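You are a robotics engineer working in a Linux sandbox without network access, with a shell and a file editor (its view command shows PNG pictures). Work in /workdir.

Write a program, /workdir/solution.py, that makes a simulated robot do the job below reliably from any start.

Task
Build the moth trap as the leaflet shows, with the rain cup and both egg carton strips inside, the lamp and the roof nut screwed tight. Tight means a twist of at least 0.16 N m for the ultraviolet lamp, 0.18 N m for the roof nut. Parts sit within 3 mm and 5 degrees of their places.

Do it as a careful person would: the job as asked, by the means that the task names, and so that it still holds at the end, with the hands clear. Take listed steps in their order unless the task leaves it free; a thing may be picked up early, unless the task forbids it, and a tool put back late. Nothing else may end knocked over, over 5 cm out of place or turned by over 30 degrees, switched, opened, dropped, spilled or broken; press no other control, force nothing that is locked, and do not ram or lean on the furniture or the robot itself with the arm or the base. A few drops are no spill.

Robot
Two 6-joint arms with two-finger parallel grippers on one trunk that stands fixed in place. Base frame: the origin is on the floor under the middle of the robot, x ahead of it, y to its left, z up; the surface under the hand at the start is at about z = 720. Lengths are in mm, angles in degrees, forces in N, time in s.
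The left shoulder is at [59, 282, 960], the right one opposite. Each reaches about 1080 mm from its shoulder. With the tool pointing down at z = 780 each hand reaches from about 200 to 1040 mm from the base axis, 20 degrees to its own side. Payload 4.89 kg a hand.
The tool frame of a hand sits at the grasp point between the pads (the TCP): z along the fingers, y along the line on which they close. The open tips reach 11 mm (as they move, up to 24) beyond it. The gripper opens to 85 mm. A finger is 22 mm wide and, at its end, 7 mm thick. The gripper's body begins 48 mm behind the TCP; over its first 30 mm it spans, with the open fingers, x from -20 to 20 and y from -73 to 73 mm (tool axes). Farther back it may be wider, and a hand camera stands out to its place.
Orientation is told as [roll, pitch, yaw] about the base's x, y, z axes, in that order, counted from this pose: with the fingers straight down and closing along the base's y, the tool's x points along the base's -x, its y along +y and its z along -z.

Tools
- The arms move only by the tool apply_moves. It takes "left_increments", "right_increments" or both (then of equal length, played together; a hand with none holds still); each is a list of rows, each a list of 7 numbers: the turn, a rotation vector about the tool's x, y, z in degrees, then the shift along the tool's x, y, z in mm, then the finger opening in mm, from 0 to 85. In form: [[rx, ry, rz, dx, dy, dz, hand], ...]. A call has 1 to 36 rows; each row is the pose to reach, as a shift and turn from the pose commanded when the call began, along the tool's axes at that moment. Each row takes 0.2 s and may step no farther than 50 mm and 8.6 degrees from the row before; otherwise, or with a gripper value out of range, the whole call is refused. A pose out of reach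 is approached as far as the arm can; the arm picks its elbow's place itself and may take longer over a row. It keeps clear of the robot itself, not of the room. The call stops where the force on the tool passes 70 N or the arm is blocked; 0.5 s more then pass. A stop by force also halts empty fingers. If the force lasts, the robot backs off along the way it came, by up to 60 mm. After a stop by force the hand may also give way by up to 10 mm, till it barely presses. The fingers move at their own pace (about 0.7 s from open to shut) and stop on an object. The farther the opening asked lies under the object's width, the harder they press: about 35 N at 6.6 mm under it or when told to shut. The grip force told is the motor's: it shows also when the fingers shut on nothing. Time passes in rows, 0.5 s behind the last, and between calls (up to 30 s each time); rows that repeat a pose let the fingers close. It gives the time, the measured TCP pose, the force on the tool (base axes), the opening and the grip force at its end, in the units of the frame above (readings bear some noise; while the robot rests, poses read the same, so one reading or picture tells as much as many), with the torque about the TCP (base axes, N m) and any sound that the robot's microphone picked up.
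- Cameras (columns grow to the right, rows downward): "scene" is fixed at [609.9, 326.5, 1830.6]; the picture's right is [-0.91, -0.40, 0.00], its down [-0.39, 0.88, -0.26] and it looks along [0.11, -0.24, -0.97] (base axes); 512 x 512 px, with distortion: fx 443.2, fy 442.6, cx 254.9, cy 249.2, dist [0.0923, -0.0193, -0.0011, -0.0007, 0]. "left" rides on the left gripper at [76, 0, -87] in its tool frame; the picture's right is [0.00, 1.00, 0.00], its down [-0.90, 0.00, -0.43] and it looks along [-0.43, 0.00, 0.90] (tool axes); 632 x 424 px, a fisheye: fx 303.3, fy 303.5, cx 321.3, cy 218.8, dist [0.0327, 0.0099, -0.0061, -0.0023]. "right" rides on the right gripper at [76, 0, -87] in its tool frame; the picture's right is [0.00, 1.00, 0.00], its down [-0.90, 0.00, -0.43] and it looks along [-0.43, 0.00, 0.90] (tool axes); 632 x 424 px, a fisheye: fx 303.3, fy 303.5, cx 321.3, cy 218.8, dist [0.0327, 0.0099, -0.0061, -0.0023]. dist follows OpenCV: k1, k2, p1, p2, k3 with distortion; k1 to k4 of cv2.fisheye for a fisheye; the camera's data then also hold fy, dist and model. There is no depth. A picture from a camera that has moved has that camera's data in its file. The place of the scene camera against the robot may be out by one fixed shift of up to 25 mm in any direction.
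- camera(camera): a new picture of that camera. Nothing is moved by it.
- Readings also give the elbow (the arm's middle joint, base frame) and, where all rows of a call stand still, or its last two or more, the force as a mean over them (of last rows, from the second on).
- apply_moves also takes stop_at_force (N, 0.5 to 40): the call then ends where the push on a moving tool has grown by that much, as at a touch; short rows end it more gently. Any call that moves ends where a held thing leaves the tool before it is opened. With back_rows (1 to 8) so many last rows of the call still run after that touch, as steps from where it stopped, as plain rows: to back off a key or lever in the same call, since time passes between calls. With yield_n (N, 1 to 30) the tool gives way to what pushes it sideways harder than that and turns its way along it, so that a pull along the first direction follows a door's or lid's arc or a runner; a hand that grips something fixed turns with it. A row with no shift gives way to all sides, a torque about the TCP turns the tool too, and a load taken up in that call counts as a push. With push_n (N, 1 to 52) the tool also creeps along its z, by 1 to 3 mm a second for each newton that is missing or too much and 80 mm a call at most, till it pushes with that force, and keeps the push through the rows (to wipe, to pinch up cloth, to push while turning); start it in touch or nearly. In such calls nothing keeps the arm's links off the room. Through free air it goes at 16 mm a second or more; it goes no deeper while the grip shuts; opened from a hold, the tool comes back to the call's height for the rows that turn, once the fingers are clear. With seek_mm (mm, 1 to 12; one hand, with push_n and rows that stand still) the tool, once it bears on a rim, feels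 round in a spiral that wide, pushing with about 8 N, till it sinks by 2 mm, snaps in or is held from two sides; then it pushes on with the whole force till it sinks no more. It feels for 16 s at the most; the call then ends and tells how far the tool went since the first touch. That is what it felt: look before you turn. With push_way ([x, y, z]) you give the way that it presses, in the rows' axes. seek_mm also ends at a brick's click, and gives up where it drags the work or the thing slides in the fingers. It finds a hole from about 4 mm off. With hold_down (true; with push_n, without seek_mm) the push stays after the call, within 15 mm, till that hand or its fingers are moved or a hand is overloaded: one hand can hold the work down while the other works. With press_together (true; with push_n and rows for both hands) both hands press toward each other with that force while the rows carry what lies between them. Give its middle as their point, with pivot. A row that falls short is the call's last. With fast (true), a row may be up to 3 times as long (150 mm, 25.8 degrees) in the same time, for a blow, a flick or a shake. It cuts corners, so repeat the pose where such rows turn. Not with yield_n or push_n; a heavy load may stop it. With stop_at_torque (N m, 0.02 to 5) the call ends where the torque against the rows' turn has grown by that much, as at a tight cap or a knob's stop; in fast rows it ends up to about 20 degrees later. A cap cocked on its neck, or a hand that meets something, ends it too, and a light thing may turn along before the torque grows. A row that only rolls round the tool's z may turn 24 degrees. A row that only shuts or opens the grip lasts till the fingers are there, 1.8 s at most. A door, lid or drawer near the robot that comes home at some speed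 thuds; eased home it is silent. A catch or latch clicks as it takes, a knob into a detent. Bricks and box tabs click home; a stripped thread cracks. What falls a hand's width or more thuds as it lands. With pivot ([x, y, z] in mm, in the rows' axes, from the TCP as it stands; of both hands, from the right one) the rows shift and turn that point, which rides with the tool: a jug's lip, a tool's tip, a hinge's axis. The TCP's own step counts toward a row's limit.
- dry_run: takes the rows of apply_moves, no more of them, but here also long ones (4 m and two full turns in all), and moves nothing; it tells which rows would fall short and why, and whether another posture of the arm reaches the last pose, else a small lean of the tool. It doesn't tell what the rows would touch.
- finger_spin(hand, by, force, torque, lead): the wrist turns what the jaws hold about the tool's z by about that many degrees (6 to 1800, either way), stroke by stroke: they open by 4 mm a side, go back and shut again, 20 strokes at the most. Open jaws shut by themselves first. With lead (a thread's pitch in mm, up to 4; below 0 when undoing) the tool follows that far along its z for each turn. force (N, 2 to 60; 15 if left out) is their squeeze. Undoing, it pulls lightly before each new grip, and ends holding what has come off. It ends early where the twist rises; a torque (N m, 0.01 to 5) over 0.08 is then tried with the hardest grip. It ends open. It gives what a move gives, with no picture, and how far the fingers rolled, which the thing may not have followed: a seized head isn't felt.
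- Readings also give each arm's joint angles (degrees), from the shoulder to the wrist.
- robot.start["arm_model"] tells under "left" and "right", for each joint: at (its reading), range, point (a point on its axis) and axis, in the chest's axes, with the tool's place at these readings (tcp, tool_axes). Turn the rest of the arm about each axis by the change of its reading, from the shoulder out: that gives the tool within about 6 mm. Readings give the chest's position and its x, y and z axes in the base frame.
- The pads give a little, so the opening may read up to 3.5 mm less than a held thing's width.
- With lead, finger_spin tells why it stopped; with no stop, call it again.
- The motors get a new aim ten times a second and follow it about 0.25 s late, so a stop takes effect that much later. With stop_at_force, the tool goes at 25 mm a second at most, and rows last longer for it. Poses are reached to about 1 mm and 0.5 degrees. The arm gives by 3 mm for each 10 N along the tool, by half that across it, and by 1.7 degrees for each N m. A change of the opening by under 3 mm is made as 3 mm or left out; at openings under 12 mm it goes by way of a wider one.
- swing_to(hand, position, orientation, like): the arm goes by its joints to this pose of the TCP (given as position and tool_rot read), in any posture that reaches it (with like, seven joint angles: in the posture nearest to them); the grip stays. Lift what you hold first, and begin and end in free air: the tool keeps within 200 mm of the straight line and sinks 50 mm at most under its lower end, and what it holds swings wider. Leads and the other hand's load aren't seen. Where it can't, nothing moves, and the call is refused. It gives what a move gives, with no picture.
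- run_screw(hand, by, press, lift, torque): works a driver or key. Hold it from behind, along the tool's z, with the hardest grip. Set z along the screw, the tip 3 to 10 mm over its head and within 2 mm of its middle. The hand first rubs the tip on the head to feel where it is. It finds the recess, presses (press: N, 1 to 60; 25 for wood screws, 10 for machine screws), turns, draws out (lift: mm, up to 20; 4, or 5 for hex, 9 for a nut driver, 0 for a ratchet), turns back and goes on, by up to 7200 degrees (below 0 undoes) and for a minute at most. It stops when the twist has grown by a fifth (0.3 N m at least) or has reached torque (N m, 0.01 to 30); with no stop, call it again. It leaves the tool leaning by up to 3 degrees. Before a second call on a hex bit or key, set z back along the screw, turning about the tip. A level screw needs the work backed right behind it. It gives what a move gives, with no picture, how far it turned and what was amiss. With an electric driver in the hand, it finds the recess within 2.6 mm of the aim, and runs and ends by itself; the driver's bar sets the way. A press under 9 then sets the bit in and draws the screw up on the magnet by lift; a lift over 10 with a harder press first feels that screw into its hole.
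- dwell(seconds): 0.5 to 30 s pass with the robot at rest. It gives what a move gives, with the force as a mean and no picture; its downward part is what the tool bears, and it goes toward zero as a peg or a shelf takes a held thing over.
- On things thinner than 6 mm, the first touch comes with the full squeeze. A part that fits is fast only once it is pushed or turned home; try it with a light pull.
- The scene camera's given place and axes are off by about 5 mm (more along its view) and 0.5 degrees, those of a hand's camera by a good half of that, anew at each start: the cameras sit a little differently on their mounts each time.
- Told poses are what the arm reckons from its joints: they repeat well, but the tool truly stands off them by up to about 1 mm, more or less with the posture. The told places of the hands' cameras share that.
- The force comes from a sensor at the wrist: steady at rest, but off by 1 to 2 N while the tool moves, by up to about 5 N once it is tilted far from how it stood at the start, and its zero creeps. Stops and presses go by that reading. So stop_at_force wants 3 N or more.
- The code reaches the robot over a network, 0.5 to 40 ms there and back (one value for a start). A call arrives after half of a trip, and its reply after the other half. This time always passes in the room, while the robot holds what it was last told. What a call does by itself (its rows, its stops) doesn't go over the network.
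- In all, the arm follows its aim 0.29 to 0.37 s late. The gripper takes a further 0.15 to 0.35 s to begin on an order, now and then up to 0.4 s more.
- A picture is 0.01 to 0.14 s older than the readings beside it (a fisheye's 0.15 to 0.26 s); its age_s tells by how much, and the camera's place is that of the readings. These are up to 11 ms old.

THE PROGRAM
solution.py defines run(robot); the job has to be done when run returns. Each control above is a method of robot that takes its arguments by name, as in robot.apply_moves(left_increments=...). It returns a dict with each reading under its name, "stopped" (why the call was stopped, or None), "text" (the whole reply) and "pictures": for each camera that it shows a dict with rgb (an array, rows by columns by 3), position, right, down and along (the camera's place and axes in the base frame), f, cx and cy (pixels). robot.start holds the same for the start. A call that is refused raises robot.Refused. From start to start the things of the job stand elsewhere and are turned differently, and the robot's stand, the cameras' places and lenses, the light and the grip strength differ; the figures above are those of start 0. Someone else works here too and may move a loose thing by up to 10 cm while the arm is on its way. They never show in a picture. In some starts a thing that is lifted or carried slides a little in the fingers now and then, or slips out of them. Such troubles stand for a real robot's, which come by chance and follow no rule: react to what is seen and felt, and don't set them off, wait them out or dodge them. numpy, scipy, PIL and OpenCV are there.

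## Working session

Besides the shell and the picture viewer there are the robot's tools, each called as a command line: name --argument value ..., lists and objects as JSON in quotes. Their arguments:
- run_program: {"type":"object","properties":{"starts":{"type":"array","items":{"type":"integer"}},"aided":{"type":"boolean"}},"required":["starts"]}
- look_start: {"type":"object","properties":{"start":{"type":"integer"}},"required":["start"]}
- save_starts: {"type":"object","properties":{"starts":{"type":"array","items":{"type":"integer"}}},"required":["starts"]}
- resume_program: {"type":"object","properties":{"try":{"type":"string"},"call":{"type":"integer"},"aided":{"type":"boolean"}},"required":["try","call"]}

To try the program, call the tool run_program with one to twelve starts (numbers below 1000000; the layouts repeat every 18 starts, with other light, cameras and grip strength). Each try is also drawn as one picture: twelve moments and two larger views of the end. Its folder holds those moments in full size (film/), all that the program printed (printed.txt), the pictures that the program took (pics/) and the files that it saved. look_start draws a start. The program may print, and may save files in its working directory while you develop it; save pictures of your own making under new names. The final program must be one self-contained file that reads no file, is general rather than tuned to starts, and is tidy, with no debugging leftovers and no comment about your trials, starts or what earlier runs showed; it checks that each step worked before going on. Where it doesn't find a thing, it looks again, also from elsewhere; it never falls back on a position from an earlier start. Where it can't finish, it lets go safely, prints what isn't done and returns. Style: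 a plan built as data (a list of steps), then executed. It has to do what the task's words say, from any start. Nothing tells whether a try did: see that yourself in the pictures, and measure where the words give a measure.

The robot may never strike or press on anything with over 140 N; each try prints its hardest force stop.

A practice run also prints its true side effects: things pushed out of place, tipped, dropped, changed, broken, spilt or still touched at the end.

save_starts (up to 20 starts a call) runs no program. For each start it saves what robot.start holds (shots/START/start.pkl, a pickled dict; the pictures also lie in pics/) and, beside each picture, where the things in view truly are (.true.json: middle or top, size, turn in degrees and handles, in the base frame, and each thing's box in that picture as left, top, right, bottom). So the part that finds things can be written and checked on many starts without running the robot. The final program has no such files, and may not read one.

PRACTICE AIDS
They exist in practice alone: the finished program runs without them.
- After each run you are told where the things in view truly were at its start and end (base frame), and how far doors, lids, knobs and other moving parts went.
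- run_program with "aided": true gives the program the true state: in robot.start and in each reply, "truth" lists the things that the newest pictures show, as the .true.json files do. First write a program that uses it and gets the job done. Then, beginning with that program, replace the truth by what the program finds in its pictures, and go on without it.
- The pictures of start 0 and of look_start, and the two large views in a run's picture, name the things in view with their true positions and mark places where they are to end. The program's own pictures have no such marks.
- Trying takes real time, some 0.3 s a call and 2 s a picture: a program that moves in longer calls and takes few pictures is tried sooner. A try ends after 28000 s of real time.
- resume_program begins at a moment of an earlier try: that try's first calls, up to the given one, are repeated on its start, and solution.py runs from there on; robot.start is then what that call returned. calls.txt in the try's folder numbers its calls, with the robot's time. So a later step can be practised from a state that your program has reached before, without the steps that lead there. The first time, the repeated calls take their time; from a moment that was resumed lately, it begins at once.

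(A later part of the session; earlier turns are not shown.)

```bash
cd /workdir && cat src/p1*.py src/p2*.py
```

```text
"""Builds the moth trap of the leaflet with two arms and their hand cameras.

The parts are found by colour and measured by fitting their edges in the pictures.  The
job is a list of steps (see make_plan); each step is checked, and tried again if it failed.
Lengths are in mm, angles in degrees, forces in N; poses are 4 x 4 matrices in the base frame.
"""
import math
import re
from dataclasses import dataclass, replace
from typing import Callable, Optional

import cv2
import numpy as np
from scipy.ndimage import gaussian_filter1d
from scipy.spatial.transform import Rotation


class Trouble(Exception):
    """Something did not go as it should; the step may be tried again."""


class Lost(Trouble):
    """A part is not where it should be; it is marked to be looked for."""

    def __init__(self, part, words):
        super().__init__(f'the {part.shape.name} {words}')
        part.lost = True


# ---------------------------------------------------------------- poses

TOOL_DOWN = np.diag([-1.0, 1.0, -1.0, 1.0])


def shift(x=0.0, y=0.0, z=0.0):
    pose = np.eye(4)
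    pose[:3, 3] = x, y, z
    return pose


def turn(x=0.0, y=0.0, z=0.0):
    """The turn by a rotation vector."""
    pose = np.eye(4)
    pose[:3, :3] = Rotation.from_rotvec([x, y, z], degrees=True).as_matrix()
    return pose


def nudge(six):
    return shift(*six[:3]) @ turn(*six[3:])


def six_of(pose):
    return np.r_[pose[:3, 3], Rotation.from_matrix(pose[:3, :3]).as_rotvec(degrees=True)]


def inverse(pose):
    back = np.eye(4)
    back[:3, :3] = pose[:3, :3].T
    back[:3, 3] = -pose[:3, :3].T @ pose[:3, 3]
    return back


def carried(pose, points):
    return points @ pose[:3, :3].T + pose[:3, 3]


def upright(x, y, z, yaw):
    return shift(x, y, z) @ turn(z=yaw)


def tool_pose(x, y, z, yaw, lean=0.0):
    """Fingers down and the camera looking towards yaw; lean tips the fingers that way too."""
    return upright(x, y, z, yaw) @ turn(y=-lean) @ TOOL_DOWN


def yaw_of(pose):
    """Heading of a part's x axis or of a tool, read from the y axis."""
    return math.degrees(math.atan2(-pose[0, 1], pose[1, 1]))


def tilt_of(pose):
    return math.degrees(math.acos(min(1.0, abs(pose[2, 2]))))


def wrap(angle, period=360.0):
    return (angle + period / 2) % period - period / 2


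def apart(a, b):
    """Level distance between two poses."""
    return math.hypot(*(a[:2, 3] - b[:2, 3]))


# ---------------------------------------------------------------- shapes of the parts

# An edge sample is a row: point, tangent, outward direction, cue.  A cue tells how the
# inside differs from the outside, as weights on log RGB of which any one may hold.
ANY, DARK, GREY, GREEN, YELLOW, RED, PURPLE = range(7)
_LIGHT, _COOL = np.full(3, 0.2), np.array([-1.0, 0.0, 1.0])
CUES = np.array([[_LIGHT, -_LIGHT, _COOL / 2, -_COOL / 2],
                 [-_LIGHT * 2] * 4,
                 [_COOL, _COOL, _LIGHT, _LIGHT],
                 [[-1, 1, 0]] * 4,
                 [[0.5, 0.5, -1]] * 4,
                 [[1, -1, 0]] * 4,
                 [[0, -1, 1]] * 4])


def segment(a, b, outward, cue, spacing=3.5):
    a, b = np.array(a, float), np.array(b, float)
    length = np.linalg.norm(b - a)
    count = max(2, round(length / spacing))
    along = (np.arange(count)[:, None] + 0.5) / count
    return np.c_[a + along * (b - a), np.tile(np.r_[(b - a) / length, outward, cue], (count, 1))]


def circle(radius, z, cue):
    angle = np.linspace(0, 2 * np.pi, int(14 + 1.3 * radius), endpoint=False)
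    c, s, zero = np.cos(angle), np.sin(angle), 0 * angle
    return np.c_[radius * c, radius * s, zero + z, -s, c, zero, c, s, zero, zero + cue]


def drum_sides(radius, z0, z1, eye, cue):
    """The two straight outlines of an upright cylinder."""
    distance = math.hypot(eye[0], eye[1])
    if distance < 1.6 * radius:
        return np.zeros((0, 10))
    middle, half = math.atan2(eye[1], eye[0]), math.acos(radius / distance)
    normals = [np.array([math.cos(a), math.sin(a), 0]) for a in (middle - half, middle + half)]
    return np.vstack([segment(radius * n + [0, 0, z0], radius * n + [0, 0, z1], n, cue, 2.5) for n in normals])


def drum_outline(radius, z0, z1, eye, cue):
    """The whole outline of an upright cylinder."""
    top, foot = circle(radius, z1, cue), circle(radius, z0, cue)
    facing = top[:, 6:8] @ eye[:2] > radius
    return np.vstack([top[facing != (eye[2] > z1)], foot[facing != (eye[2] < z0)],
                      drum_sides(radius, z0 + 1, z1 - 1, eye, cue) if z1 - z0 > 5 else top[:0]])


def block_outline(box, eye, cue, trim):
    """The outline of a box (x0, x1, y0, y1, z0, z1), without the last bit at the corners."""
    span = np.reshape(box, (3, 2)).astype(float)
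    facing = np.c_[eye < span[:, 0], eye > span[:, 1]]
    edges = [np.zeros((0, 10))]
    for axis, u, v in ((0, 1, 2), (1, 0, 2), (2, 0, 1)):
        for i, j in ((0, 0), (0, 1), (1, 0), (1, 1)):
            if facing[u, i] == facing[v, j] or span[axis, 1] - span[axis, 0] < 3 * trim:
                continue
            ends, outward = np.zeros((2, 3)), np.zeros(3)
            ends[:, axis], ends[:, u], ends[:, v] = span[axis] + [trim, -trim], span[u, i], span[v, j]
            outward[u], outward[v] = 2 * i - 1, 2 * j - 1
            edges.append(segment(*ends, outward, cue))
    return np.vstack(edges)


def repeated(edges_of, eye, angles):
    """The edges of one sector of a part, turned to each of the angles."""
    out = []
    for angle in angles:
        spin = turn(z=angle)[:3, :3]
        edges = np.vstack(edges_of(spin.T @ eye))
        out.append(np.c_[(edges[:, :9].reshape(-1, 3) @ spin.T).reshape(-1, 9), edges[:, 9]])
    return np.vstack(out)


def tub_edges(eye):
    return block_outline((-89.6, 89.6, -89.6, 89.6, 0, 74), eye, GREEN, 7)


def fence_edges(eye):
    def half(_):
        long_sides = [segment((s * 16, y, 8), (s * 52, y, 8), (0, 1, 0), ANY) for s in (-1, 1) for y in (29.5, 70.5)]
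        return long_sides + [segment((s * 57.5, 35, 8), (s * 57.5, 65, 8), (s, 0, 0), ANY) for s in (-1, 1)]
    return repeated(half, eye, (0, 180))


def lid_edges(eye):
    def quarter(e):
        edges = []
        for s in (-1, 1):
            edges.append(segment((78.7, s * 9, 30.3), (78.7, s * 75, 30.3), (-1, 0, 0), DARK, 4.5))
            if e[0] < 88:
                edges.append(segment((91, s * 9, 30.3), (91, s * 87, 30.3), (1, 0, 0), DARK, 6))
            if s * e[1] < 5:
                edges.append(segment((32, s * 5.4, 45), (70, s * 5.4, 45), (0, s, 0), DARK))
            elif s * e[1] > 9:
                edges.append(segment((32, s * 5.4, 21.3), (55, s * 5.4, 21.3), (0, s, 0), DARK))
        return edges
    hub = circle(16, 56, DARK)
    return np.vstack([repeated(quarter, eye, (0, 90, 180, 270)), hub[hub[:, 6:8] @ eye[:2] < 16],
                      circle(6.9, 56, DARK)])


def strip_edges(eye):
    def half(e):
        edges = [segment((-50, 17.8, 10.3), (50, 17.8, 10.3), (0, 1, 0), ANY, 5)] if e[1] > 18 else [np.zeros((0, 10))]
        for x in (-36, 0, 36):
            if e[1] < 8:
                edges.append(segment((x - 7, 8.5, 38.5), (x + 7, 8.5, 38.5), (0, 1, 1), ANY, 2))
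            if e[0] < x + 28:
                edges.append(segment((x + 8.8, -7, 38.5), (x + 8.8, 7, 38.5), (1, 0, 1), ANY, 2.5))
            for s in (-1, 1):
                if e[1] > 15 and s * x <= 0:
                    top, neck, foot = [(x + s * u, v, z) for u, v, z in ((9, 8.8, 37), (11.5, 11.5, 24.4), (16.8, 16.7, 10.3))]
                    edges += [segment(top, neck, (s, 0, 0), ANY), segment(neck, foot, (s, 0, 0), ANY)]
        return edges
    return np.vstack([block_outline((-55, 55, -17.8, 17.8, 0, 10.3), eye, GREY, 3.5), repeated(half, eye, (0, 180))])


def cup_edges(eye):
    foot = drum_sides(11.9, 2, 15, eye, YELLOW) if eye[2] > 70 else np.vstack([drum_outline(11.9, 0, 17, eye, YELLOW), circle(3.5, 0, DARK)])
    return np.vstack([drum_outline(17.9, 18, 34, eye, YELLOW), circle(14, 34, DARK), foot])


def nut_edges(eye):
    return np.vstack([drum_outline(13.8, 6, 16, eye, RED), circle(3.2, 16, DARK)])


def roof_edges(eye):
    return np.vstack([drum_outline(80, 0, 3, eye, GREY), circle(17, 20, ANY), drum_sides(17, 6, 18, eye, ANY),
                      circle(3.2, 20, DARK)])


def lamp_edges(eye):
    return np.vstack([drum_sides(12.2, 30, 76, eye, PURPLE), circle(13.9, 92, ANY), circle(13.9, 78.5, ANY),
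                      drum_sides(13.9, 80, 91, eye, ANY), circle(12.2, 27.7, ANY), drum_sides(13.9, 14, 26, eye, ANY),
                      drum_sides(2.8, 96, 119, eye, ANY)])


def vane_edges(eye):
    return block_outline((-28.5, 28.5, -1.55, 1.55, 0, 96), eye, GREY, 4)


def row_edges(eye):
    """The four vanes as they stand in their rack."""
    return np.vstack([vane_edges(eye - [0, y, 0]) + np.r_[0, y, np.zeros(8)] for y in RACK_SLOTS])


def pad_edges(_):
    """The pads of the open gripper, in the tool frame."""
    edges = []
    for s in (-1, 1):
        edges += [segment((-10.7, s * 42.55, -20), (-10.7, s * 42.55, 2), (-1, 0, 0), DARK, 1.8),
                  segment((-7, s * 42.55, 10.08), (8, s * 42.55, 10.08), (0, 0, 1), DARK, 1.4),
                  segment((11, s * 43, 6.85), (11, s * 48, 6.85), (0, 0, 1), ANY, 0.6),
                  segment((11, s * 49.17, -3), (11, s * 49.17, 5.5), (0, s, 0), ANY, 1.2),
                  segment((11, s * 44.13, -25), (11, s * 44.13, 5), (0, -s, 0), ANY, 2.6),
                  segment((11, s * 44.3, -27.12), (11, s * 48.3, -27.12), (0, 0, -1), ANY, 0.7)]
    return np.vstack(edges)


@dataclass
class Grip:
    """How a kind of part is held."""
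    width: float                # of the part between the pads
    opening: float              # of the fingers before and after
    squeeze: float              # how far under the width they are sent
    tips: float                 # height of the finger tips on the part
    yaws: tuple = tuple(range(0, 360, 15))
    offsets: tuple = (0,)       # of the fingers from the part's middle, along the line on which they close


@dataclass(eq=False)
class Shape:
    """A kind of part.  Its frame lies in the middle of its foot, with z up."""
    name: str
    edges: Optional[Callable]
    solids: list                # boxes (x0, x1, y0, y1, z0, z1) and cylinders (radius, z0, z1)
    half: tuple = (0, 0)        # half its length and width; one number: its radius
    height: float = 0
    period: float = 0           # the turn after which it looks the same; 0: round
    colour: str = 'grey'
    levels: tuple = ()          # heights at which that colour fills its outline
    stands: float = 0           # how far over the table its foot is at first
    grip: Optional[Grip] = None
    coloured: tuple = ()        # the solids that have the colour, if not all have


def mirrored(*boxes):
    return [b for x0, x1, y0, y1, z0, z1 in boxes for b in (
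        (x0, x1, y0, y1, z0, z1), (-x1, -x0, y0, y1, z0, z1), (y0, y1, x0, x1, z0, z1), (y0, y1, -x1, -x0, z0, z1))]


TUB = Shape('tub', tub_edges, mirrored((86, 89, -89, 89, 0, 73.5)), (90, 90), 74, 90, 'green', (4, 72), 0,
            Grip(4, 26, 4, 46, (0, 90, 180, 270), (-88, 88)))
LID = Shape('funnel lid', lid_edges,
            [(15.6, 21, 55.6), (-84, 84, -84, 84, 12, 13)] + mirrored((20, 85, -5, 5, 22, 44.6), (80, 90.4, -90.4, 90.4, 27.5, 29.8)),
            (91, 91), 56, 90, 'grey', (28,), 0, Grip(32, 52, 8, 46, (0, 90, 180, 270)))
STRIP = Shape('egg carton strip', strip_edges,
              [(-54, 54, -17, 17, 0.5, 7.5)] + [(x - w, x + w, -w, w, 0, z) for x in (-36, 0, 36) for w, z in ((7.8, 38), (10.5, 24), (12, 14))],
              (55, 18), 40, 180, 'grey', (8,), 0, Grip(22.3, 26, 22.3, 30, (90, 270)))
CUP = Shape('rain cup', cup_edges, [(11.3, 0.5, 19), (17.3, 18.5, 33.5)], (18,), 34, 0, 'yellow', (20, 33), 0, Grip(36, 52, 3, 16))
NUT = Shape('roof nut', nut_edges, [(13.3, 6.5, 15.5)], (14,), 16, 0, 'red', (7, 15), 0, Grip(28, 46, 8, 4.5))
ROOF = Shape('rain roof', roof_edges, [(79.4, 0.3, 2.6), (16.5, 2, 19.6)], (80,), 20, 0, 'grey', (2,), 0,
             Grip(34, 54, 7, 5))
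LAMP = Shape('ultraviolet lamp', lamp_edges, [(6, 0.5, 13), (13.4, 12.5, 27.3), (11.7, 27, 79), (13.4, 79, 91.6), (2.3, 91, 122)],
             (14,), 122, 0, 'purple', (36, 62), 12, Grip(28, 42, 8, 70), ((12, 28, 78),))
VANE = Shape('vane', vane_edges, [(-28, 28, -1.2, 1.2, 0, 95.5)], (28.5, 1.5), 96, 180, 'grey', (26, 88), 6,
             Grip(3, 22, 3, 58, (0, 180)))
RACK_SLOTS, RACK_SOCKET = (-36, 6, 48, 90), -88       # where the vanes and the lamp stand along the rack
RACK = Shape('vane rack', None, [(-35, 35, -109, 109, 0, 23)], (36, 110), 24)
BY_ITS_EDGES = Grip(57, 66, 8, 58, (90, 270))         # how a fallen vane is held
END_FOR_END = shift(z=VANE.height) @ turn(x=180)       # a vane is the same either way up
ROW = Shape('row of vanes', row_edges, [(-28, 28, y - 1.2, y + 1.2, 0, 95.5) for y in RACK_SLOTS])
FENCES = Shape('fences', fence_edges, TUB.solids)
PADS = Shape('finger pads', pad_edges, [])


@dataclass(eq=False)
class Part:
    shape: Shape
    pose: np.ndarray
    fitted: bool = False        # it sits in its place in the trap
    lost: bool = False          # it has to be looked for
    fallen: bool = False        # it does not stand upright on the table or in its rack
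    origin: np.ndarray = None   # where it was taken from

    @property
    def top(self):
        return self.pose[2, 3] + self.shape.height

    @property
    def bottom(self):
        return carried(self.pose, corners(self.shape.solids))[:, 2].min() - 0.4

    @property
    def middle(self):
        return (self.pose @ shift(z=self.shape.height / 2))[:3, 3]

    @property
    def grip(self):
        return BY_ITS_EDGES if self.fallen and self.shape is VANE else self.shape.grip


def level_distance(half, points):
    """How far points lie outside a rectangle or circle about the origin; below 0 inside."""
    if len(half) == 1:
        return np.hypot(points[..., 0], points[..., 1]) - half[0]
    beyond = np.abs(points[..., :2]) - half
    return np.linalg.norm(np.maximum(beyond, 0), axis=-1) + np.minimum(beyond.max(-1), 0)


def lattice(*spans, spacing):
    axes = [np.linspace(low, high, 1 + math.ceil((high - low) / spacing)) for low, high in spans]
    return np.stack(np.meshgrid(*axes, indexing='ij'), -1).reshape(-1, len(spans))


def corners(solids):
    """Points whose hull is that of the solids."""
    return np.vstack([lattice(*np.reshape(solid, (3, 2)), spacing=999) if len(solid) == 6 else
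                      np.vstack([circle(solid[0], z, ANY)[::2, :3] for z in solid[1:]]) for solid in solids])


def grown(solids, margin):
    return [np.add(solid, margin * np.array([-1, 1] * 3 if len(solid) == 6 else [1, -1, 1])) for solid in solids]


def footprint(half, pose):
    """Points that cover a rectangle or circle about this pose."""
    length, width = half[0], half[-1]
    points = lattice((-length, length), (-width, width), (0, 0), spacing=12)
    if len(half) == 1:
< truncated lines 364-553 >
...fore, top, after = slope[rows, best - 1], slope[rows, best], slope[rows, best + 1]
        offset = steps[best] + (0.25 * (before - after) / np.minimum(before - 2 * top + after, -1e-6)).clip(-0.3, 0.3)
        return uv + offset[:, None] * normal, normal, strength[rows, best]


@dataclass
class Match:
    """The edge samples of one part that were paired with edges in one picture."""
    view: View
    points: np.ndarray
    found: np.ndarray
    normals: np.ndarray
    expected: int

    def misses(self, pose):
        """Pixels by which the samples miss their edges, for this pose of the part in the camera's frame."""
        return ((self.view.pixels(carried(pose, self.points)) - self.found) * self.normals).sum(1)

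    def slopes(self, pose_at):
        """Misses, and how they change with the six numbers that pose_at takes."""
        base = self.misses(pose_at(np.zeros(6)))
        return base, np.stack([(self.misses(pose_at(0.01 * e)) - base) / 0.01 for e in np.eye(6)], 1)


def match(view, shape, pose, span, others=()):
    """Pairs the edges of a part, as far as they are in view, with those in the picture."""
    eye = view.pose[:3, 3]
    edges = shape.edges(carried(inverse(pose), eye))
    points = carried(pose, edges[:, :3])
    seen = view.shows(points, shape is not PADS) & ~hidden(eye, points, pose, shape.solids)
    for other in others:
        if seen.any():
            seen &= ~hidden(eye, points, other.pose, other.shape.solids)
    edges = edges[seen]
    if not len(edges):
        return Match(view, edges[:, :3], edges[:, :2], edges[:, :2], 0)
    found, normals, strength = view.edges_near(edges, pose, span)
    clear = strength > 0.006
    return Match(view, edges[clear, :3], found[clear], normals[clear], len(edges))


def robust_step(misses, slopes, scale, prior, offset, trust=1.0):
    """One Gauss-Newton step that discounts outliers."""
    step = np.zeros(len(prior))
    for _ in range(6):
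        weight = trust / (1 + ((misses + slopes @ step) / scale) ** 2) ** 2
        information = slopes.T @ (slopes * weight[:, None]) + np.diag(prior ** -2.0)
        step = -np.linalg.solve(information, slopes.T @ (weight * misses) + offset / prior ** 2)
    return step


@dataclass
class Fit:
    pose: np.ndarray
    expected: int               # edge samples in view
    count: int                  # those of them that were found where they belong

    @property
    def support(self):
        return self.count / max(1, self.expected)

    @property
    def good(self):
        return self.support > 0.55 and self.count >= 16

    @property
    def score(self):
        return self.support * math.sqrt(self.count)


def fit(views, shape, guess, freedom=STANDING, span=8, others=()):
    """The pose near the guess at which the part's edges lie on those in the pictures."""
    offset = np.zeros(6)
    for width in [w for w in (24, 16, 12, 8, 8, 5, 5, 3.5) if w <= span] + [2.5, 2.5]:
        matches = [match(view, shape, guess @ nudge(offset), width, others) for view in views]
        terms = [m.slopes(lambda d, m=m: inverse(m.view.pose) @ guess @ nudge(offset + d)) for m in matches]
        misses, slopes = np.concatenate([t[0] for t in terms]), np.vstack([t[1] for t in terms])
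        step = robust_step(misses, slopes, width / 2, freedom, offset)
        offset = offset + step
    return Fit(guess @ nudge(offset), sum(m.expected for m in matches), int((np.abs(misses + slopes @ step) < 1.0).sum()))


def outline_mask(shape, yaw, margin, size):
    """The part's outline from above, widened by a margin, on a map of size by size pixels."""
    x, y = (np.indices((size, size)) - size // 2) * CELL
    return (level_distance(shape.half, np.dstack([x, y]) @ turn(z=yaw)[:2, :2]) <= margin).astype(np.float32)


def candidates(views, shape, z, area, count, others):
    """Upright poses with the foot at z where the colours suggest such a part, best first."""
    x, y = np.arange(area[0] + CELL / 2, area[1], CELL), np.arange(area[2] + CELL / 2, area[3], CELL)
    weights, filled = 0, 0
    for view in views:
        seen, coloured = np.min([view.from_above(z + level, area, shape.colour) for level in shape.levels], axis=0)
        eye = view.pose[:3, 3]
        weight = ((1 + ((x[:, None] - eye[0]) ** 2 + (y - eye[1]) ** 2) / (eye[2] - z) ** 2) ** -2).astype(np.float32)
        weights, filled = weights + weight * seen, filled + weight * coloured
    filled = filled / np.maximum(weights, 1e-9)
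    empty = (weights > 0) - filled
    size = 2 * int((np.linalg.norm(shape.half) + 24) / CELL) + 1
    yaws = np.arange(0, shape.period, 6.0) if shape.period else [0.0]
    scores = []
    for yaw in yaws:
        core = outline_mask(shape, yaw, 1.0, size)
        ring = outline_mask(shape, yaw, 18, size) - outline_mask(shape, yaw, 6, size)
        inside, around = [cv2.filter2D(m, -1, k / k.sum(), borderType=cv2.BORDER_CONSTANT)
                          for m, k in ((filled, core), (empty, ring))]
        scores.append(inside * around ** 3)
    best, which = np.max(scores, 0), np.argmax(scores, 0)
    for other in others:
        if not other.fitted or (other.shape is TUB and z < other.pose[2, 3] + 15):
            best[np.hypot(x[:, None] - other.pose[0, 3], y - other.pose[1, 3]) < max(other.shape.half[-1], 16) + 6] = 0
    poses = []
    while len(poses) < count and best.max() > 0.06:
        i, j = np.unravel_index(best.argmax(), best.shape)
        poses.append(upright(x[i], y[j], z, yaws[which[i, j]]))
        best[np.hypot(x[:, None] - x[i], y - y[j]) < max(22, 0.8 * max(shape.half))] = 0
    return poses


def share_in_view(view, shape, pose):
    return view.shows(carried(pose, shape.edges(carried(inverse(pose), view.pose[:3, 3]))[:, :3])).mean()


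def best_views(views, shape, pose, count):
    """Those views that show the part whole and from near."""
    return sorted(views, key=lambda v: -share_in_view(v, shape, pose) ** 2 / np.linalg.norm((v.pose - pose)[:3, 3]))[:count]


def detect(views, shape, z, area=FIELD, count=1, others=()):
    """Fits of up to count such parts that stand with their feet at z, best first."""
    fits = []
    for guess in candidates(views, shape, z, area, 2 * count + 2, others):
        chosen = best_views(views, shape, guess, 3)
        tries = [fit(chosen, shape, guess @ shift(*offset), STANDING, 8, others) for offset in ((0, 0), (-7, 0), (7, 0), (0, -7), (0, 7))]
        found = max(tries, key=lambda f: f.support)
        if found.good and apart(found.pose, guess) < 18 and max(share_in_view(v, shape, guess) for v in chosen) > 0.6:
            fits.append(found)
    kept = []
    for found in sorted(fits, key=lambda f: -f.score):
        if all(apart(found.pose, k.pose) > 25 for k in kept):
            kept.append(found)
    return kept[:count]


class Backdrop:
    """A picture cast onto the table's level: 1 where it shows an unknown thing of a part's colour,
    -1 where it shows something else, and 0 where it cannot tell."""
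    CELL = 1.25

    def __init__(self, view, shape, table, area, others, bare):
        seen, coloured = view.from_above(table, area, shape.colour, self.CELL)
        self.eye, self.corner = view.pose[:3, 3], np.array([area[0], area[2], table]) + [self.CELL / 2, self.CELL / 2, 0]
        cells = np.indices(seen[::2, ::2].shape).reshape(2, -1).T * 2 * self.CELL
        points = self.corner + np.c_[cells, np.zeros(len(cells))]
        known = np.any([hidden(self.eye, points, o.pose, grown(o.shape.solids, 2)) for o in others], axis=0)
        plain = ~known & (bare(points) | (shape.colour != 'grey'))
        plain = cv2.resize(plain.reshape(seen[::2, ::2].shape).astype(np.float32), seen.shape[::-1])
        self.map = coloured * (plain if shape.colour == 'grey' else 1) - (seen - coloured) * plain

    def spots(self, size, count):
        """Places on the table where the picture shows most of such a thing, each with how much."""
        heat = cv2.GaussianBlur(self.map.clip(0, 1), (0, 0), size / self.CELL)
        for _ in range(count):
            i, j = np.unravel_index(heat.argmax(), heat.shape)
            yield heat[i, j], self.corner + [i * self.CELL, j * self.CELL, 0]
            cv2.circle(heat, (int(j), int(i)), int(3 * size / self.CELL), 0, -1)

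    def cast(self, points, z):
        """Where the lines of sight through the points meet this level."""
        return self.eye + (points - self.eye) * ((self.eye[2] - z) / (self.eye[2] - points[..., 2:]))

    def covered(self, points):
        """The sum of the map over the outline of these points."""
        cells = (self.cast(points, self.corner[2]) - self.corner)[:, :2] / self.CELL
        low = np.maximum(cells.min(0).astype(int), 0)
        patch = self.map[low[0]:max(0, int(cells[:, 0].max()) + 2), low[1]:max(0, int(cells[:, 1].max()) + 2)]
        if not patch.size:
            return 0.0
        outline = cv2.convexHull((16 * (cells - low)[:, ::-1]).astype(np.int32))
        return float((patch * cv2.fillConvexPoly(np.zeros(patch.shape, np.uint8), outline, 1, cv2.LINE_4, 4)).sum())


def poses_by_outline(backdrops, shape, table):
    """Poses, in any attitude, in which the part's outline covers what the backdrops show, best first."""
    random = np.random.default_rng(0)
    hull = corners(shape.coloured or shape.solids)
    middle = (hull.max(0) + hull.min(0)) / 2
    hull, whole = hull - middle, corners(shape.solids) - middle

    def rated(pose):
        pose[2, 3] += max(0, table - carried(pose, whole)[:, 2].min())
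        return sum(backdrop.covered(carried(pose, hull)) for backdrop in backdrops), pose

    size = np.ptp(hull, axis=0).mean() / 3
    spots = sorted([(*spot, backdrop) for backdrop in backdrops for spot in backdrop.spots(size, 2)], key=lambda s: -s[0])
    results = []
    for _, spot, backdrop in [spot for spot in spots if spot[0] > 0.12][:4]:
        tries = []
        for attitude in Rotation.random(250, random).as_matrix():
            pose, z = np.eye(4), table - (whole @ attitude[2]).min() + max(0, random.uniform(-60, 60))
            pose[:3, :3], pose[:3, 3] = attitude, backdrop.cast(spot, z)
            tries.append(rated(pose))
        for best in sorted(tries, key=lambda t: -t[0])[:4]:
            for spread in np.geomspace(1, 0.1, 260):
                change = random.normal(size=6) * spread * [size, size, size, 25, 25, 25] * (random.random(6) < 0.5)
                best = max(best, rated(best[1] @ nudge(change)), key=lambda t: t[0])
            results.append(best)
    return [pose @ shift(*-middle) for _, pose in sorted(results, key=lambda t: -t[0])]


def detect_fallen(views, backdrops, shape, table, others):
    """Fits of a part that may lie in any attitude."""
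    hull = corners(shape.coloured or shape.solids)
    middle = (hull.max(0) + hull.min(0)) / 2
    flips = [shift(*middle) @ turn(x=angle) @ shift(*-middle) for angle in ((0, 90, 180, 270) if shape is STRIP else (0, 180))]
    least = 0.25 * np.prod(np.sort(np.ptp(hull, axis=0))[1:]) / Backdrop.CELL ** 2
    fits = []
    for guess in poses_by_outline(backdrops, shape, table)[:8]:
        for flip in flips:
            rough = fit(views, shape, guess @ flip, 2 * LOOSE, 8, others)
            if rough.support > 0.4 and sum(b.covered(carried(rough.pose, hull)) for b in backdrops) > least * len(views):
                fits.append(fit(views, shape, rough.pose, LOOSE, 3.5, others))
    return [found for found in fits if found.good and Part(shape, found.pose).bottom > table - 6]


def learn_table_colour(views):
    """The commonest warm tone at the table's level is the table's."""
    x, y = np.meshgrid(np.arange(620, 1050, 8.0), np.arange(-450, 550, 8.0))
    points = np.c_[x.ravel(), y.ravel(), np.full(x.size, TABLE_GUESS)]
    tones = []
    for view in views:
        u, v = view.project(points)[view.shows(points)].round().astype(int).T
        tones.append(view.tones()[v, u])
    tones = np.vstack(tones)
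    tone = np.median(tones[tones[:, 0] > np.percentile(tones[:, 0], 35)], axis=0)
    views[0].lens.table_colour = np.median(tones[np.abs(tones[:, 0] - tone[0]) < 0.06], axis=0)


def find_pads(views):
    """A first measure of how one hand's camera sits, from where it shows the open finger pads."""
    lens, prior = views[0].lens, MOUNTING * [1, 1, 1, 0.1, 0.1, 0.1]
    tries = []
    for start in ((0, 0, 0), (0, -4, 0), (0, 4, 0), (-4, 0, 0), (4, 0, 0), (0, 0, -6), (0, 0, 6)):
        lens.error = np.r_[start, 0, 0, 0].astype(float)
        for width in (16, 12, 8, 5, 3.5, 2.5):
            terms = [match(view, PADS, view.tool, width).slopes(
                lambda d, view=view: inverse(view.told @ nudge(lens.error + d)) @ view.tool) for view in views]
            misses, slopes = np.concatenate([t[0] for t in terms]), np.vstack([t[1] for t in terms])
            lens.error = lens.error + robust_step(misses, slopes, width / 2, prior, lens.error)
        tries.append(((np.abs(misses) < 0.7).sum(), lens.error))
    lens.error = max(tries, key=lambda t: t[0])[1]


def calibrate(views, parts, table):
    """Works out how one hand's camera sits, from its finger pads and from parts that it saw from
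    several sides.  Gives the height of the table."""
    lens = views[0].lens
    feet = [upright(*p.pose[:2, 3], table + p.shape.stands, yaw_of(p.pose)) for p in parts]
    prior = np.r_[MOUNTING, np.tile(POSTURE, len(views)), np.tile(STANDING, len(parts)), 3]
    state = np.zeros(len(prior))
    blocks = state[:-1].reshape(-1, 6)      # the camera, each view's posture, each part; then the table
    blocks[0] = lens.error
    for width in (5, 3.5, 2.5, 2, 2):
        rows = []
        for i, view in enumerate(views, 1):
            pads = match(view, PADS, view.tool, width)
            miss, slope = pads.slopes(lambda d: inverse(view.told @ nudge(blocks[0] + d)) @ view.tool)
            rows.append(np.c_[miss, np.ones(len(miss)), slope, np.zeros((len(miss), len(state) - 6))])
            for j, (part, foot) in enumerate(zip(parts, feet), 1 + len(views)):
                def seen(camera=0.0, posture=0.0, place=0.0):
                    eye = view.tool @ nudge(blocks[i] + posture) @ inverse(view.tool) @ view.told @ nudge(blocks[0] + camera)
                    return inverse(eye) @ shift(z=state[-1]) @ foot @ nudge(blocks[j] + place)
                pairs = match(view, part.shape, view.pose @ seen(), width, [p for p in parts if p is not part])
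                if len(pairs.points) >= 12:
                    slope = np.zeros((len(pairs.points), len(blocks), 6))
                    for k, name in ((0, 'camera'), (i, 'posture'), (j, 'place')):
                        miss, slope[:, k] = pairs.slopes(lambda d: seen(**{name: d}))
                    rows.append(np.c_[miss, np.full(len(miss), 0.3), slope.reshape(len(miss), -1), slope[:, j, 2]])
        rows = np.vstack(rows)
        state += robust_step(rows[:, 0], rows[:, 2:], width / 2, prior, state, rows[:, 1])
        lens.error = blocks[0].copy()
    return table + state[-1]
```

```bash
cd /workdir && sed -n 360,432p src/p1*.py; sed -n 1,125p src/p2*.py
```

```text
    """Points that cover a rectangle or circle about this pose."""
    length, width = half[0], half[-1]
    points = lattice((-length, length), (-width, width), (0, 0), spacing=12)
    if len(half) == 1:
        points *= (length / np.maximum(np.linalg.norm(points, axis=1), length))[:, None]
    return carried(pose, points)


def room_around(points, parts):
    """The least level distance by which points that come down from above miss these parts."""
    room = 100.0
    for part in parts:
        local = carried(inverse(part.pose), points)
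        for solid in part.shape.solids:
            low = local[local[:, 2] < solid[-1] + 4]
            if len(low):
                span = np.reshape(solid[:4], (2, 2)) if len(solid) == 6 else np.array([[-solid[0], solid[0]]])
                room = min(room, level_distance(np.diff(span)[:, 0] / 2, low[:, :2] - span.mean(1)).min())
    return room


def tip_reach(gap):
    """How far the finger tips reach beyond the TCP at this opening."""
    sine = 0.649 - (85 - gap) / 114.3
    return 10.5 + 57.15 * (math.sqrt(1 - sine * sine) - 0.761)


def gripper_solids(gap):
    half, tip = gap / 2, tip_reach(gap)
    solids = [(-22, 22, -78, 78, -120, -45)]
    for x, inner, outer, z0, z1 in ((12, half - 1, half + 13, tip - 40, tip + 1), (20, half - 6, 78, -60, tip - 36)):
        solids += [(-x, x, inner, outer, z0, z1), (-x, x, -outer, -inner, z0, z1)]
    return solids


def finger_tips(gap):
    """Points on the ends of the fingers, in the tool frame."""
    tips = lattice((-11, 11), (gap / 2, gap / 2 + 8), (tip_reach(gap), tip_reach(gap)), spacing=6)
    return np.vstack([tips, tips * [1, -1, 1]])


def gripper_points(gap):
    """Points on the fingers, knuckles, body, camera and wrist, in the tool frame."""
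    half = gap / 2
    links = np.vstack([lattice((-11, 11), (half + 14, half + 14), (-10, -10), spacing=8),
                       lattice((-20, 20), (half, half + 32), (-20, -20), spacing=10)])
    wrist = [circle(48 + 12 * (z < -180), z, ANY)[::4, :3] for z in range(-90, -300, -25)]
    return np.vstack([finger_tips(gap), links, links * [1, -1, 1], lattice((-20, 20), (-73, 73), (-48, -48), spacing=14),
                      lattice((-48, 104), (-46, 46), (-66, -66), spacing=14), *wrist])


def hidden(eye, points, pose, solids):
    """Which of the points these solids hide from the eye."""
    back = inverse(pose)
    eye = carried(back, eye)
    way = carried(back, points) - eye
    way[np.abs(way) < 1e-9] = 1e-9
    end = 1 - 0.6 / np.linalg.norm(way, axis=1)
    covered = np.zeros(len(points), bool)
    for solid in solids:
        if len(solid) == 6:
            t0, t1 = (np.array(solid[0::2]) - eye) / way, (np.array(solid[1::2]) - eye) / way
            enter, leave = np.minimum(t0, t1).max(1), np.maximum(t0, t1).min(1)
        else:
            radius, z0, z1 = solid
            a, b = (way[:, :2] ** 2).sum(1), way[:, :2] @ eye[:2]
            root = np.sqrt(np.maximum(b * b - a * (eye[:2] @ eye[:2] - radius ** 2), 0))
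            t0, t1 = (z0 - eye[2]) / way[:, 2], (z1 - eye[2]) / way[:, 2]
            enter = np.maximum((-b - root) / a, np.minimum(t0, t1))
            leave = np.minimum((-b + root) / a, np.maximum(t0, t1))
        covered |= (enter < leave) & (leave > 0) & (enter < end)
    return covered


# ---------------------------------------------------------------- seeing

TABLE_GUESS = 720.0
FIELD = (450, 1200, -700, 800)      # the stretch of the base frame that is searched: x0, x1, y0, y1
CELL = 2.5                          # mm a pixel in the maps of the table
# How far a pose may deviate in a fit: along x, y and z, and about them.
MOUNTING = np.array([3, 3, 3, 0.25, 0.25, 0.25])        # a camera from its told place
POSTURE = np.array([0.3, 0.3, 0.3, 0.03, 0.03, 0.03])   # a tool from its told pose
STANDING = np.array([30, 30, 0.1, 0.05, 0.05, 30])      # a part on a known level
UPRIGHT = np.array([30, 30, 0.6, 0.02, 0.02, 30])       # one that is seen from two sides, which tell its level
SLID = np.array([0.02, 0.02, 8, 0.02, 0.02, 0.02])      # one that may have slid down between the pads
NEAR = np.array([1, 1, 0.1, 0.05, 0.05, 1])             # one that should be where it was
LOOSE = np.array([6, 6, 6, 6, 6, 6.0])                  # one that may sit askew


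class Lens:
    """What is known about a hand's camera: how it truly sits, and how the table looks in it."""

    def __init__(self):
        self.error = np.zeros(6)
        self.table_colour = None
        self.mounts = []

    @property
    def mount(self):
        """The told pose of the camera in the tool frame, as a mean over all pictures."""
        return self.mounts[0] @ nudge(np.mean([six_of(inverse(self.mounts[0]) @ m) for m in self.mounts], axis=0))


class View:
    """A picture from a hand's camera."""

    def __init__(self, picture, lens, tool, gap):
        self.rgb = np.asarray(picture['rgb'], np.float32)
        self.focal = np.array([picture['f'], picture['fy']])
        self.centre = np.array([picture['cx'], picture['cy']])
        self.dist, self.lens, self.gap = picture['dist'], lens, gap
        told = shift(*picture['position'])
        told[:3, :3] = Rotation.from_matrix(np.c_[picture['right'], picture['down'], picture['along']]).as_matrix()
        lens.mounts.append(inverse(tool) @ told)
        self.tool = tool @ nudge(six_of(inverse(tool) @ told @ inverse(lens.mount)) / 2)
        self.told = self.tool @ lens.mount
        self.held = None            # the part that the hand held, as it was then
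        self._classes = None

    @property
    def pose(self):
        return self.told @ nudge(self.lens.error)

    def pixels(self, local):
        """Where points, given in the camera's frame, lie in the picture."""
        radius = np.hypot(local[:, 0], local[:, 1]) + 1e-12
        angle = np.arctan2(radius, local[:, 2])
        bent = angle * np.polyval(np.r_[self.dist[::-1], 1], np.minimum(angle, 1.3) ** 2)
        return local[:, :2] * (bent / radius)[:, None] * self.focal + self.centre

    def project(self, points):
        return self.pixels(carried(inverse(self.pose), points))

    def shows(self, points, gripper=True):
        """Which points lie in the picture, clear of the gripper and its load."""
        uv = self.project(points)
        inside = (uv > 6).all(1) & (uv < np.array(self.rgb.shape[1::-1]) - 7).all(1)
        inside &= np.linalg.norm((uv - self.centre) / self.focal, axis=1) < 1.05
        if gripper:
            inside &= ~hidden(self.pose[:3, 3], points, self.tool, gripper_solids(self.gap))
        if self.held:
            inside &= ~hidden(self.pose[:3, 3], points, self.held.pose, self.held.shape.solids)
        return inside

    def tones(self):
        """Warmth and greenness of each pixel."""
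        log = np.log(cv2.GaussianBlur(self.rgb, (0, 0), 1.0) + 4)
        return np.dstack([log[..., 0] - log[..., 2], log[..., 1] - (log[..., 0] + log[..., 2]) / 2])

    def colour(self, name):
        """A mask of the pixels that have this colour, judged against the table's."""
        if self._classes is None:
            warm, green = np.moveaxis(self.tones() - self.lens.table_colour, 2, 0)
            self._classes = {
                'wood': (np.abs(warm) < 0.14) & (np.abs(green) < 0.06),
                'grey': (warm < -0.11) & (np.abs(green + 0.03) < 0.08),
                'green': (warm < -0.1) & (green > 0.07),
                'yellow': (warm > 0.3) & (green > 0.1),
                'red': (warm > 0.1) & (green < -0.16),
                'purple': (warm < -0.2) & (green < -0.16)}
        return self._classes[name].astype(np.float32)

    def from_above(self, z, area, colour, cell=CELL):
        """Two maps of the level z (rows along x, columns along y): what is in view, and what has the colour."""
        step = 4 * cell
        x, y = np.arange(area[0] + step / 2, area[1], step), np.arange(area[2] + step / 2, area[3], step)
        points = np.c_[np.repeat(x, len(y)), np.tile(y, len(x)), np.full(len(x) * len(y), z)]
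        coarse = np.c_[self.project(points), self.shows(points)].reshape(len(x), len(y), 3).astype(np.float32)
        u, v, seen = cv2.split(cv2.resize(coarse, None, fx=4, fy=4, interpolation=cv2.INTER_LINEAR))
        seen = (seen > 0.9).astype(np.float32)
        return seen, seen * cv2.remap(self.colour(colour), u, v, cv2.INTER_LINEAR)

    def edges_near(self, edges, pose, span):
        """For each edge sample: the best picture edge within span pixels, its normal and its strength."""
        points = carried(pose, edges[:, :3])
        uv = self.project(points)
        tangent = self.project(points + 0.1 * edges[:, 3:6] @ pose[:3, :3].T) - uv
        tangent /= np.linalg.norm(tangent, axis=1, keepdims=True) + 1e-12
        normal = np.c_[-tangent[:, 1], tangent[:, 0]]
        outward = self.project(points + 0.1 * edges[:, 6:9] @ pose[:3, :3].T) - uv
        normal *= np.where((outward * normal).sum(1) < 0, -1, 1)[:, None]
        steps = np.arange(-span - 3, span + 3.01, 0.5)
        profile = 0
        for side in (-1.5, -0.5, 0.5, 1.5):
            at = (uv[:, None] + steps[None, :, None] * normal[:, None] + side * tangent[:, None]).astype(np.float32)
            profile = profile + cv2.remap(self.rgb, at[..., 0], at[..., 1], cv2.INTER_LINEAR) / 4
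        slope = np.linalg.norm(gaussian_filter1d(profile, 1.4, axis=1, order=1), axis=2)
        log_slope = gaussian_filter1d(np.log(profile + 12), 1.4, axis=1, order=1)
        strength = np.einsum('nsc,nkc->nsk', -log_slope, CUES[edges[:, 9].astype(int)]).max(2)
        peak = (slope >= np.roll(slope, 1, 1)) & (slope >= np.roll(slope, -1, 1)) & (np.abs(steps) <= span)
        strength = np.where(peak, strength, 0)
        rows = np.arange(len(edges))
        best = (np.sqrt(np.maximum(strength, 0)) * np.exp(-0.7 * (steps / span) ** 2)).argmax(1).clip(1, len(steps) - 2)
        before, top, after = slope[rows, best - 1], slope[rows, best], slope[rows, best + 1]
        offset = steps[best] + (0.25 * (before - after) / np.minimum(before - 2 * top + after, -1e-6)).clip(-0.3, 0.3)
        return uv + offset[:, None] * normal, normal, strength[rows, best]
```

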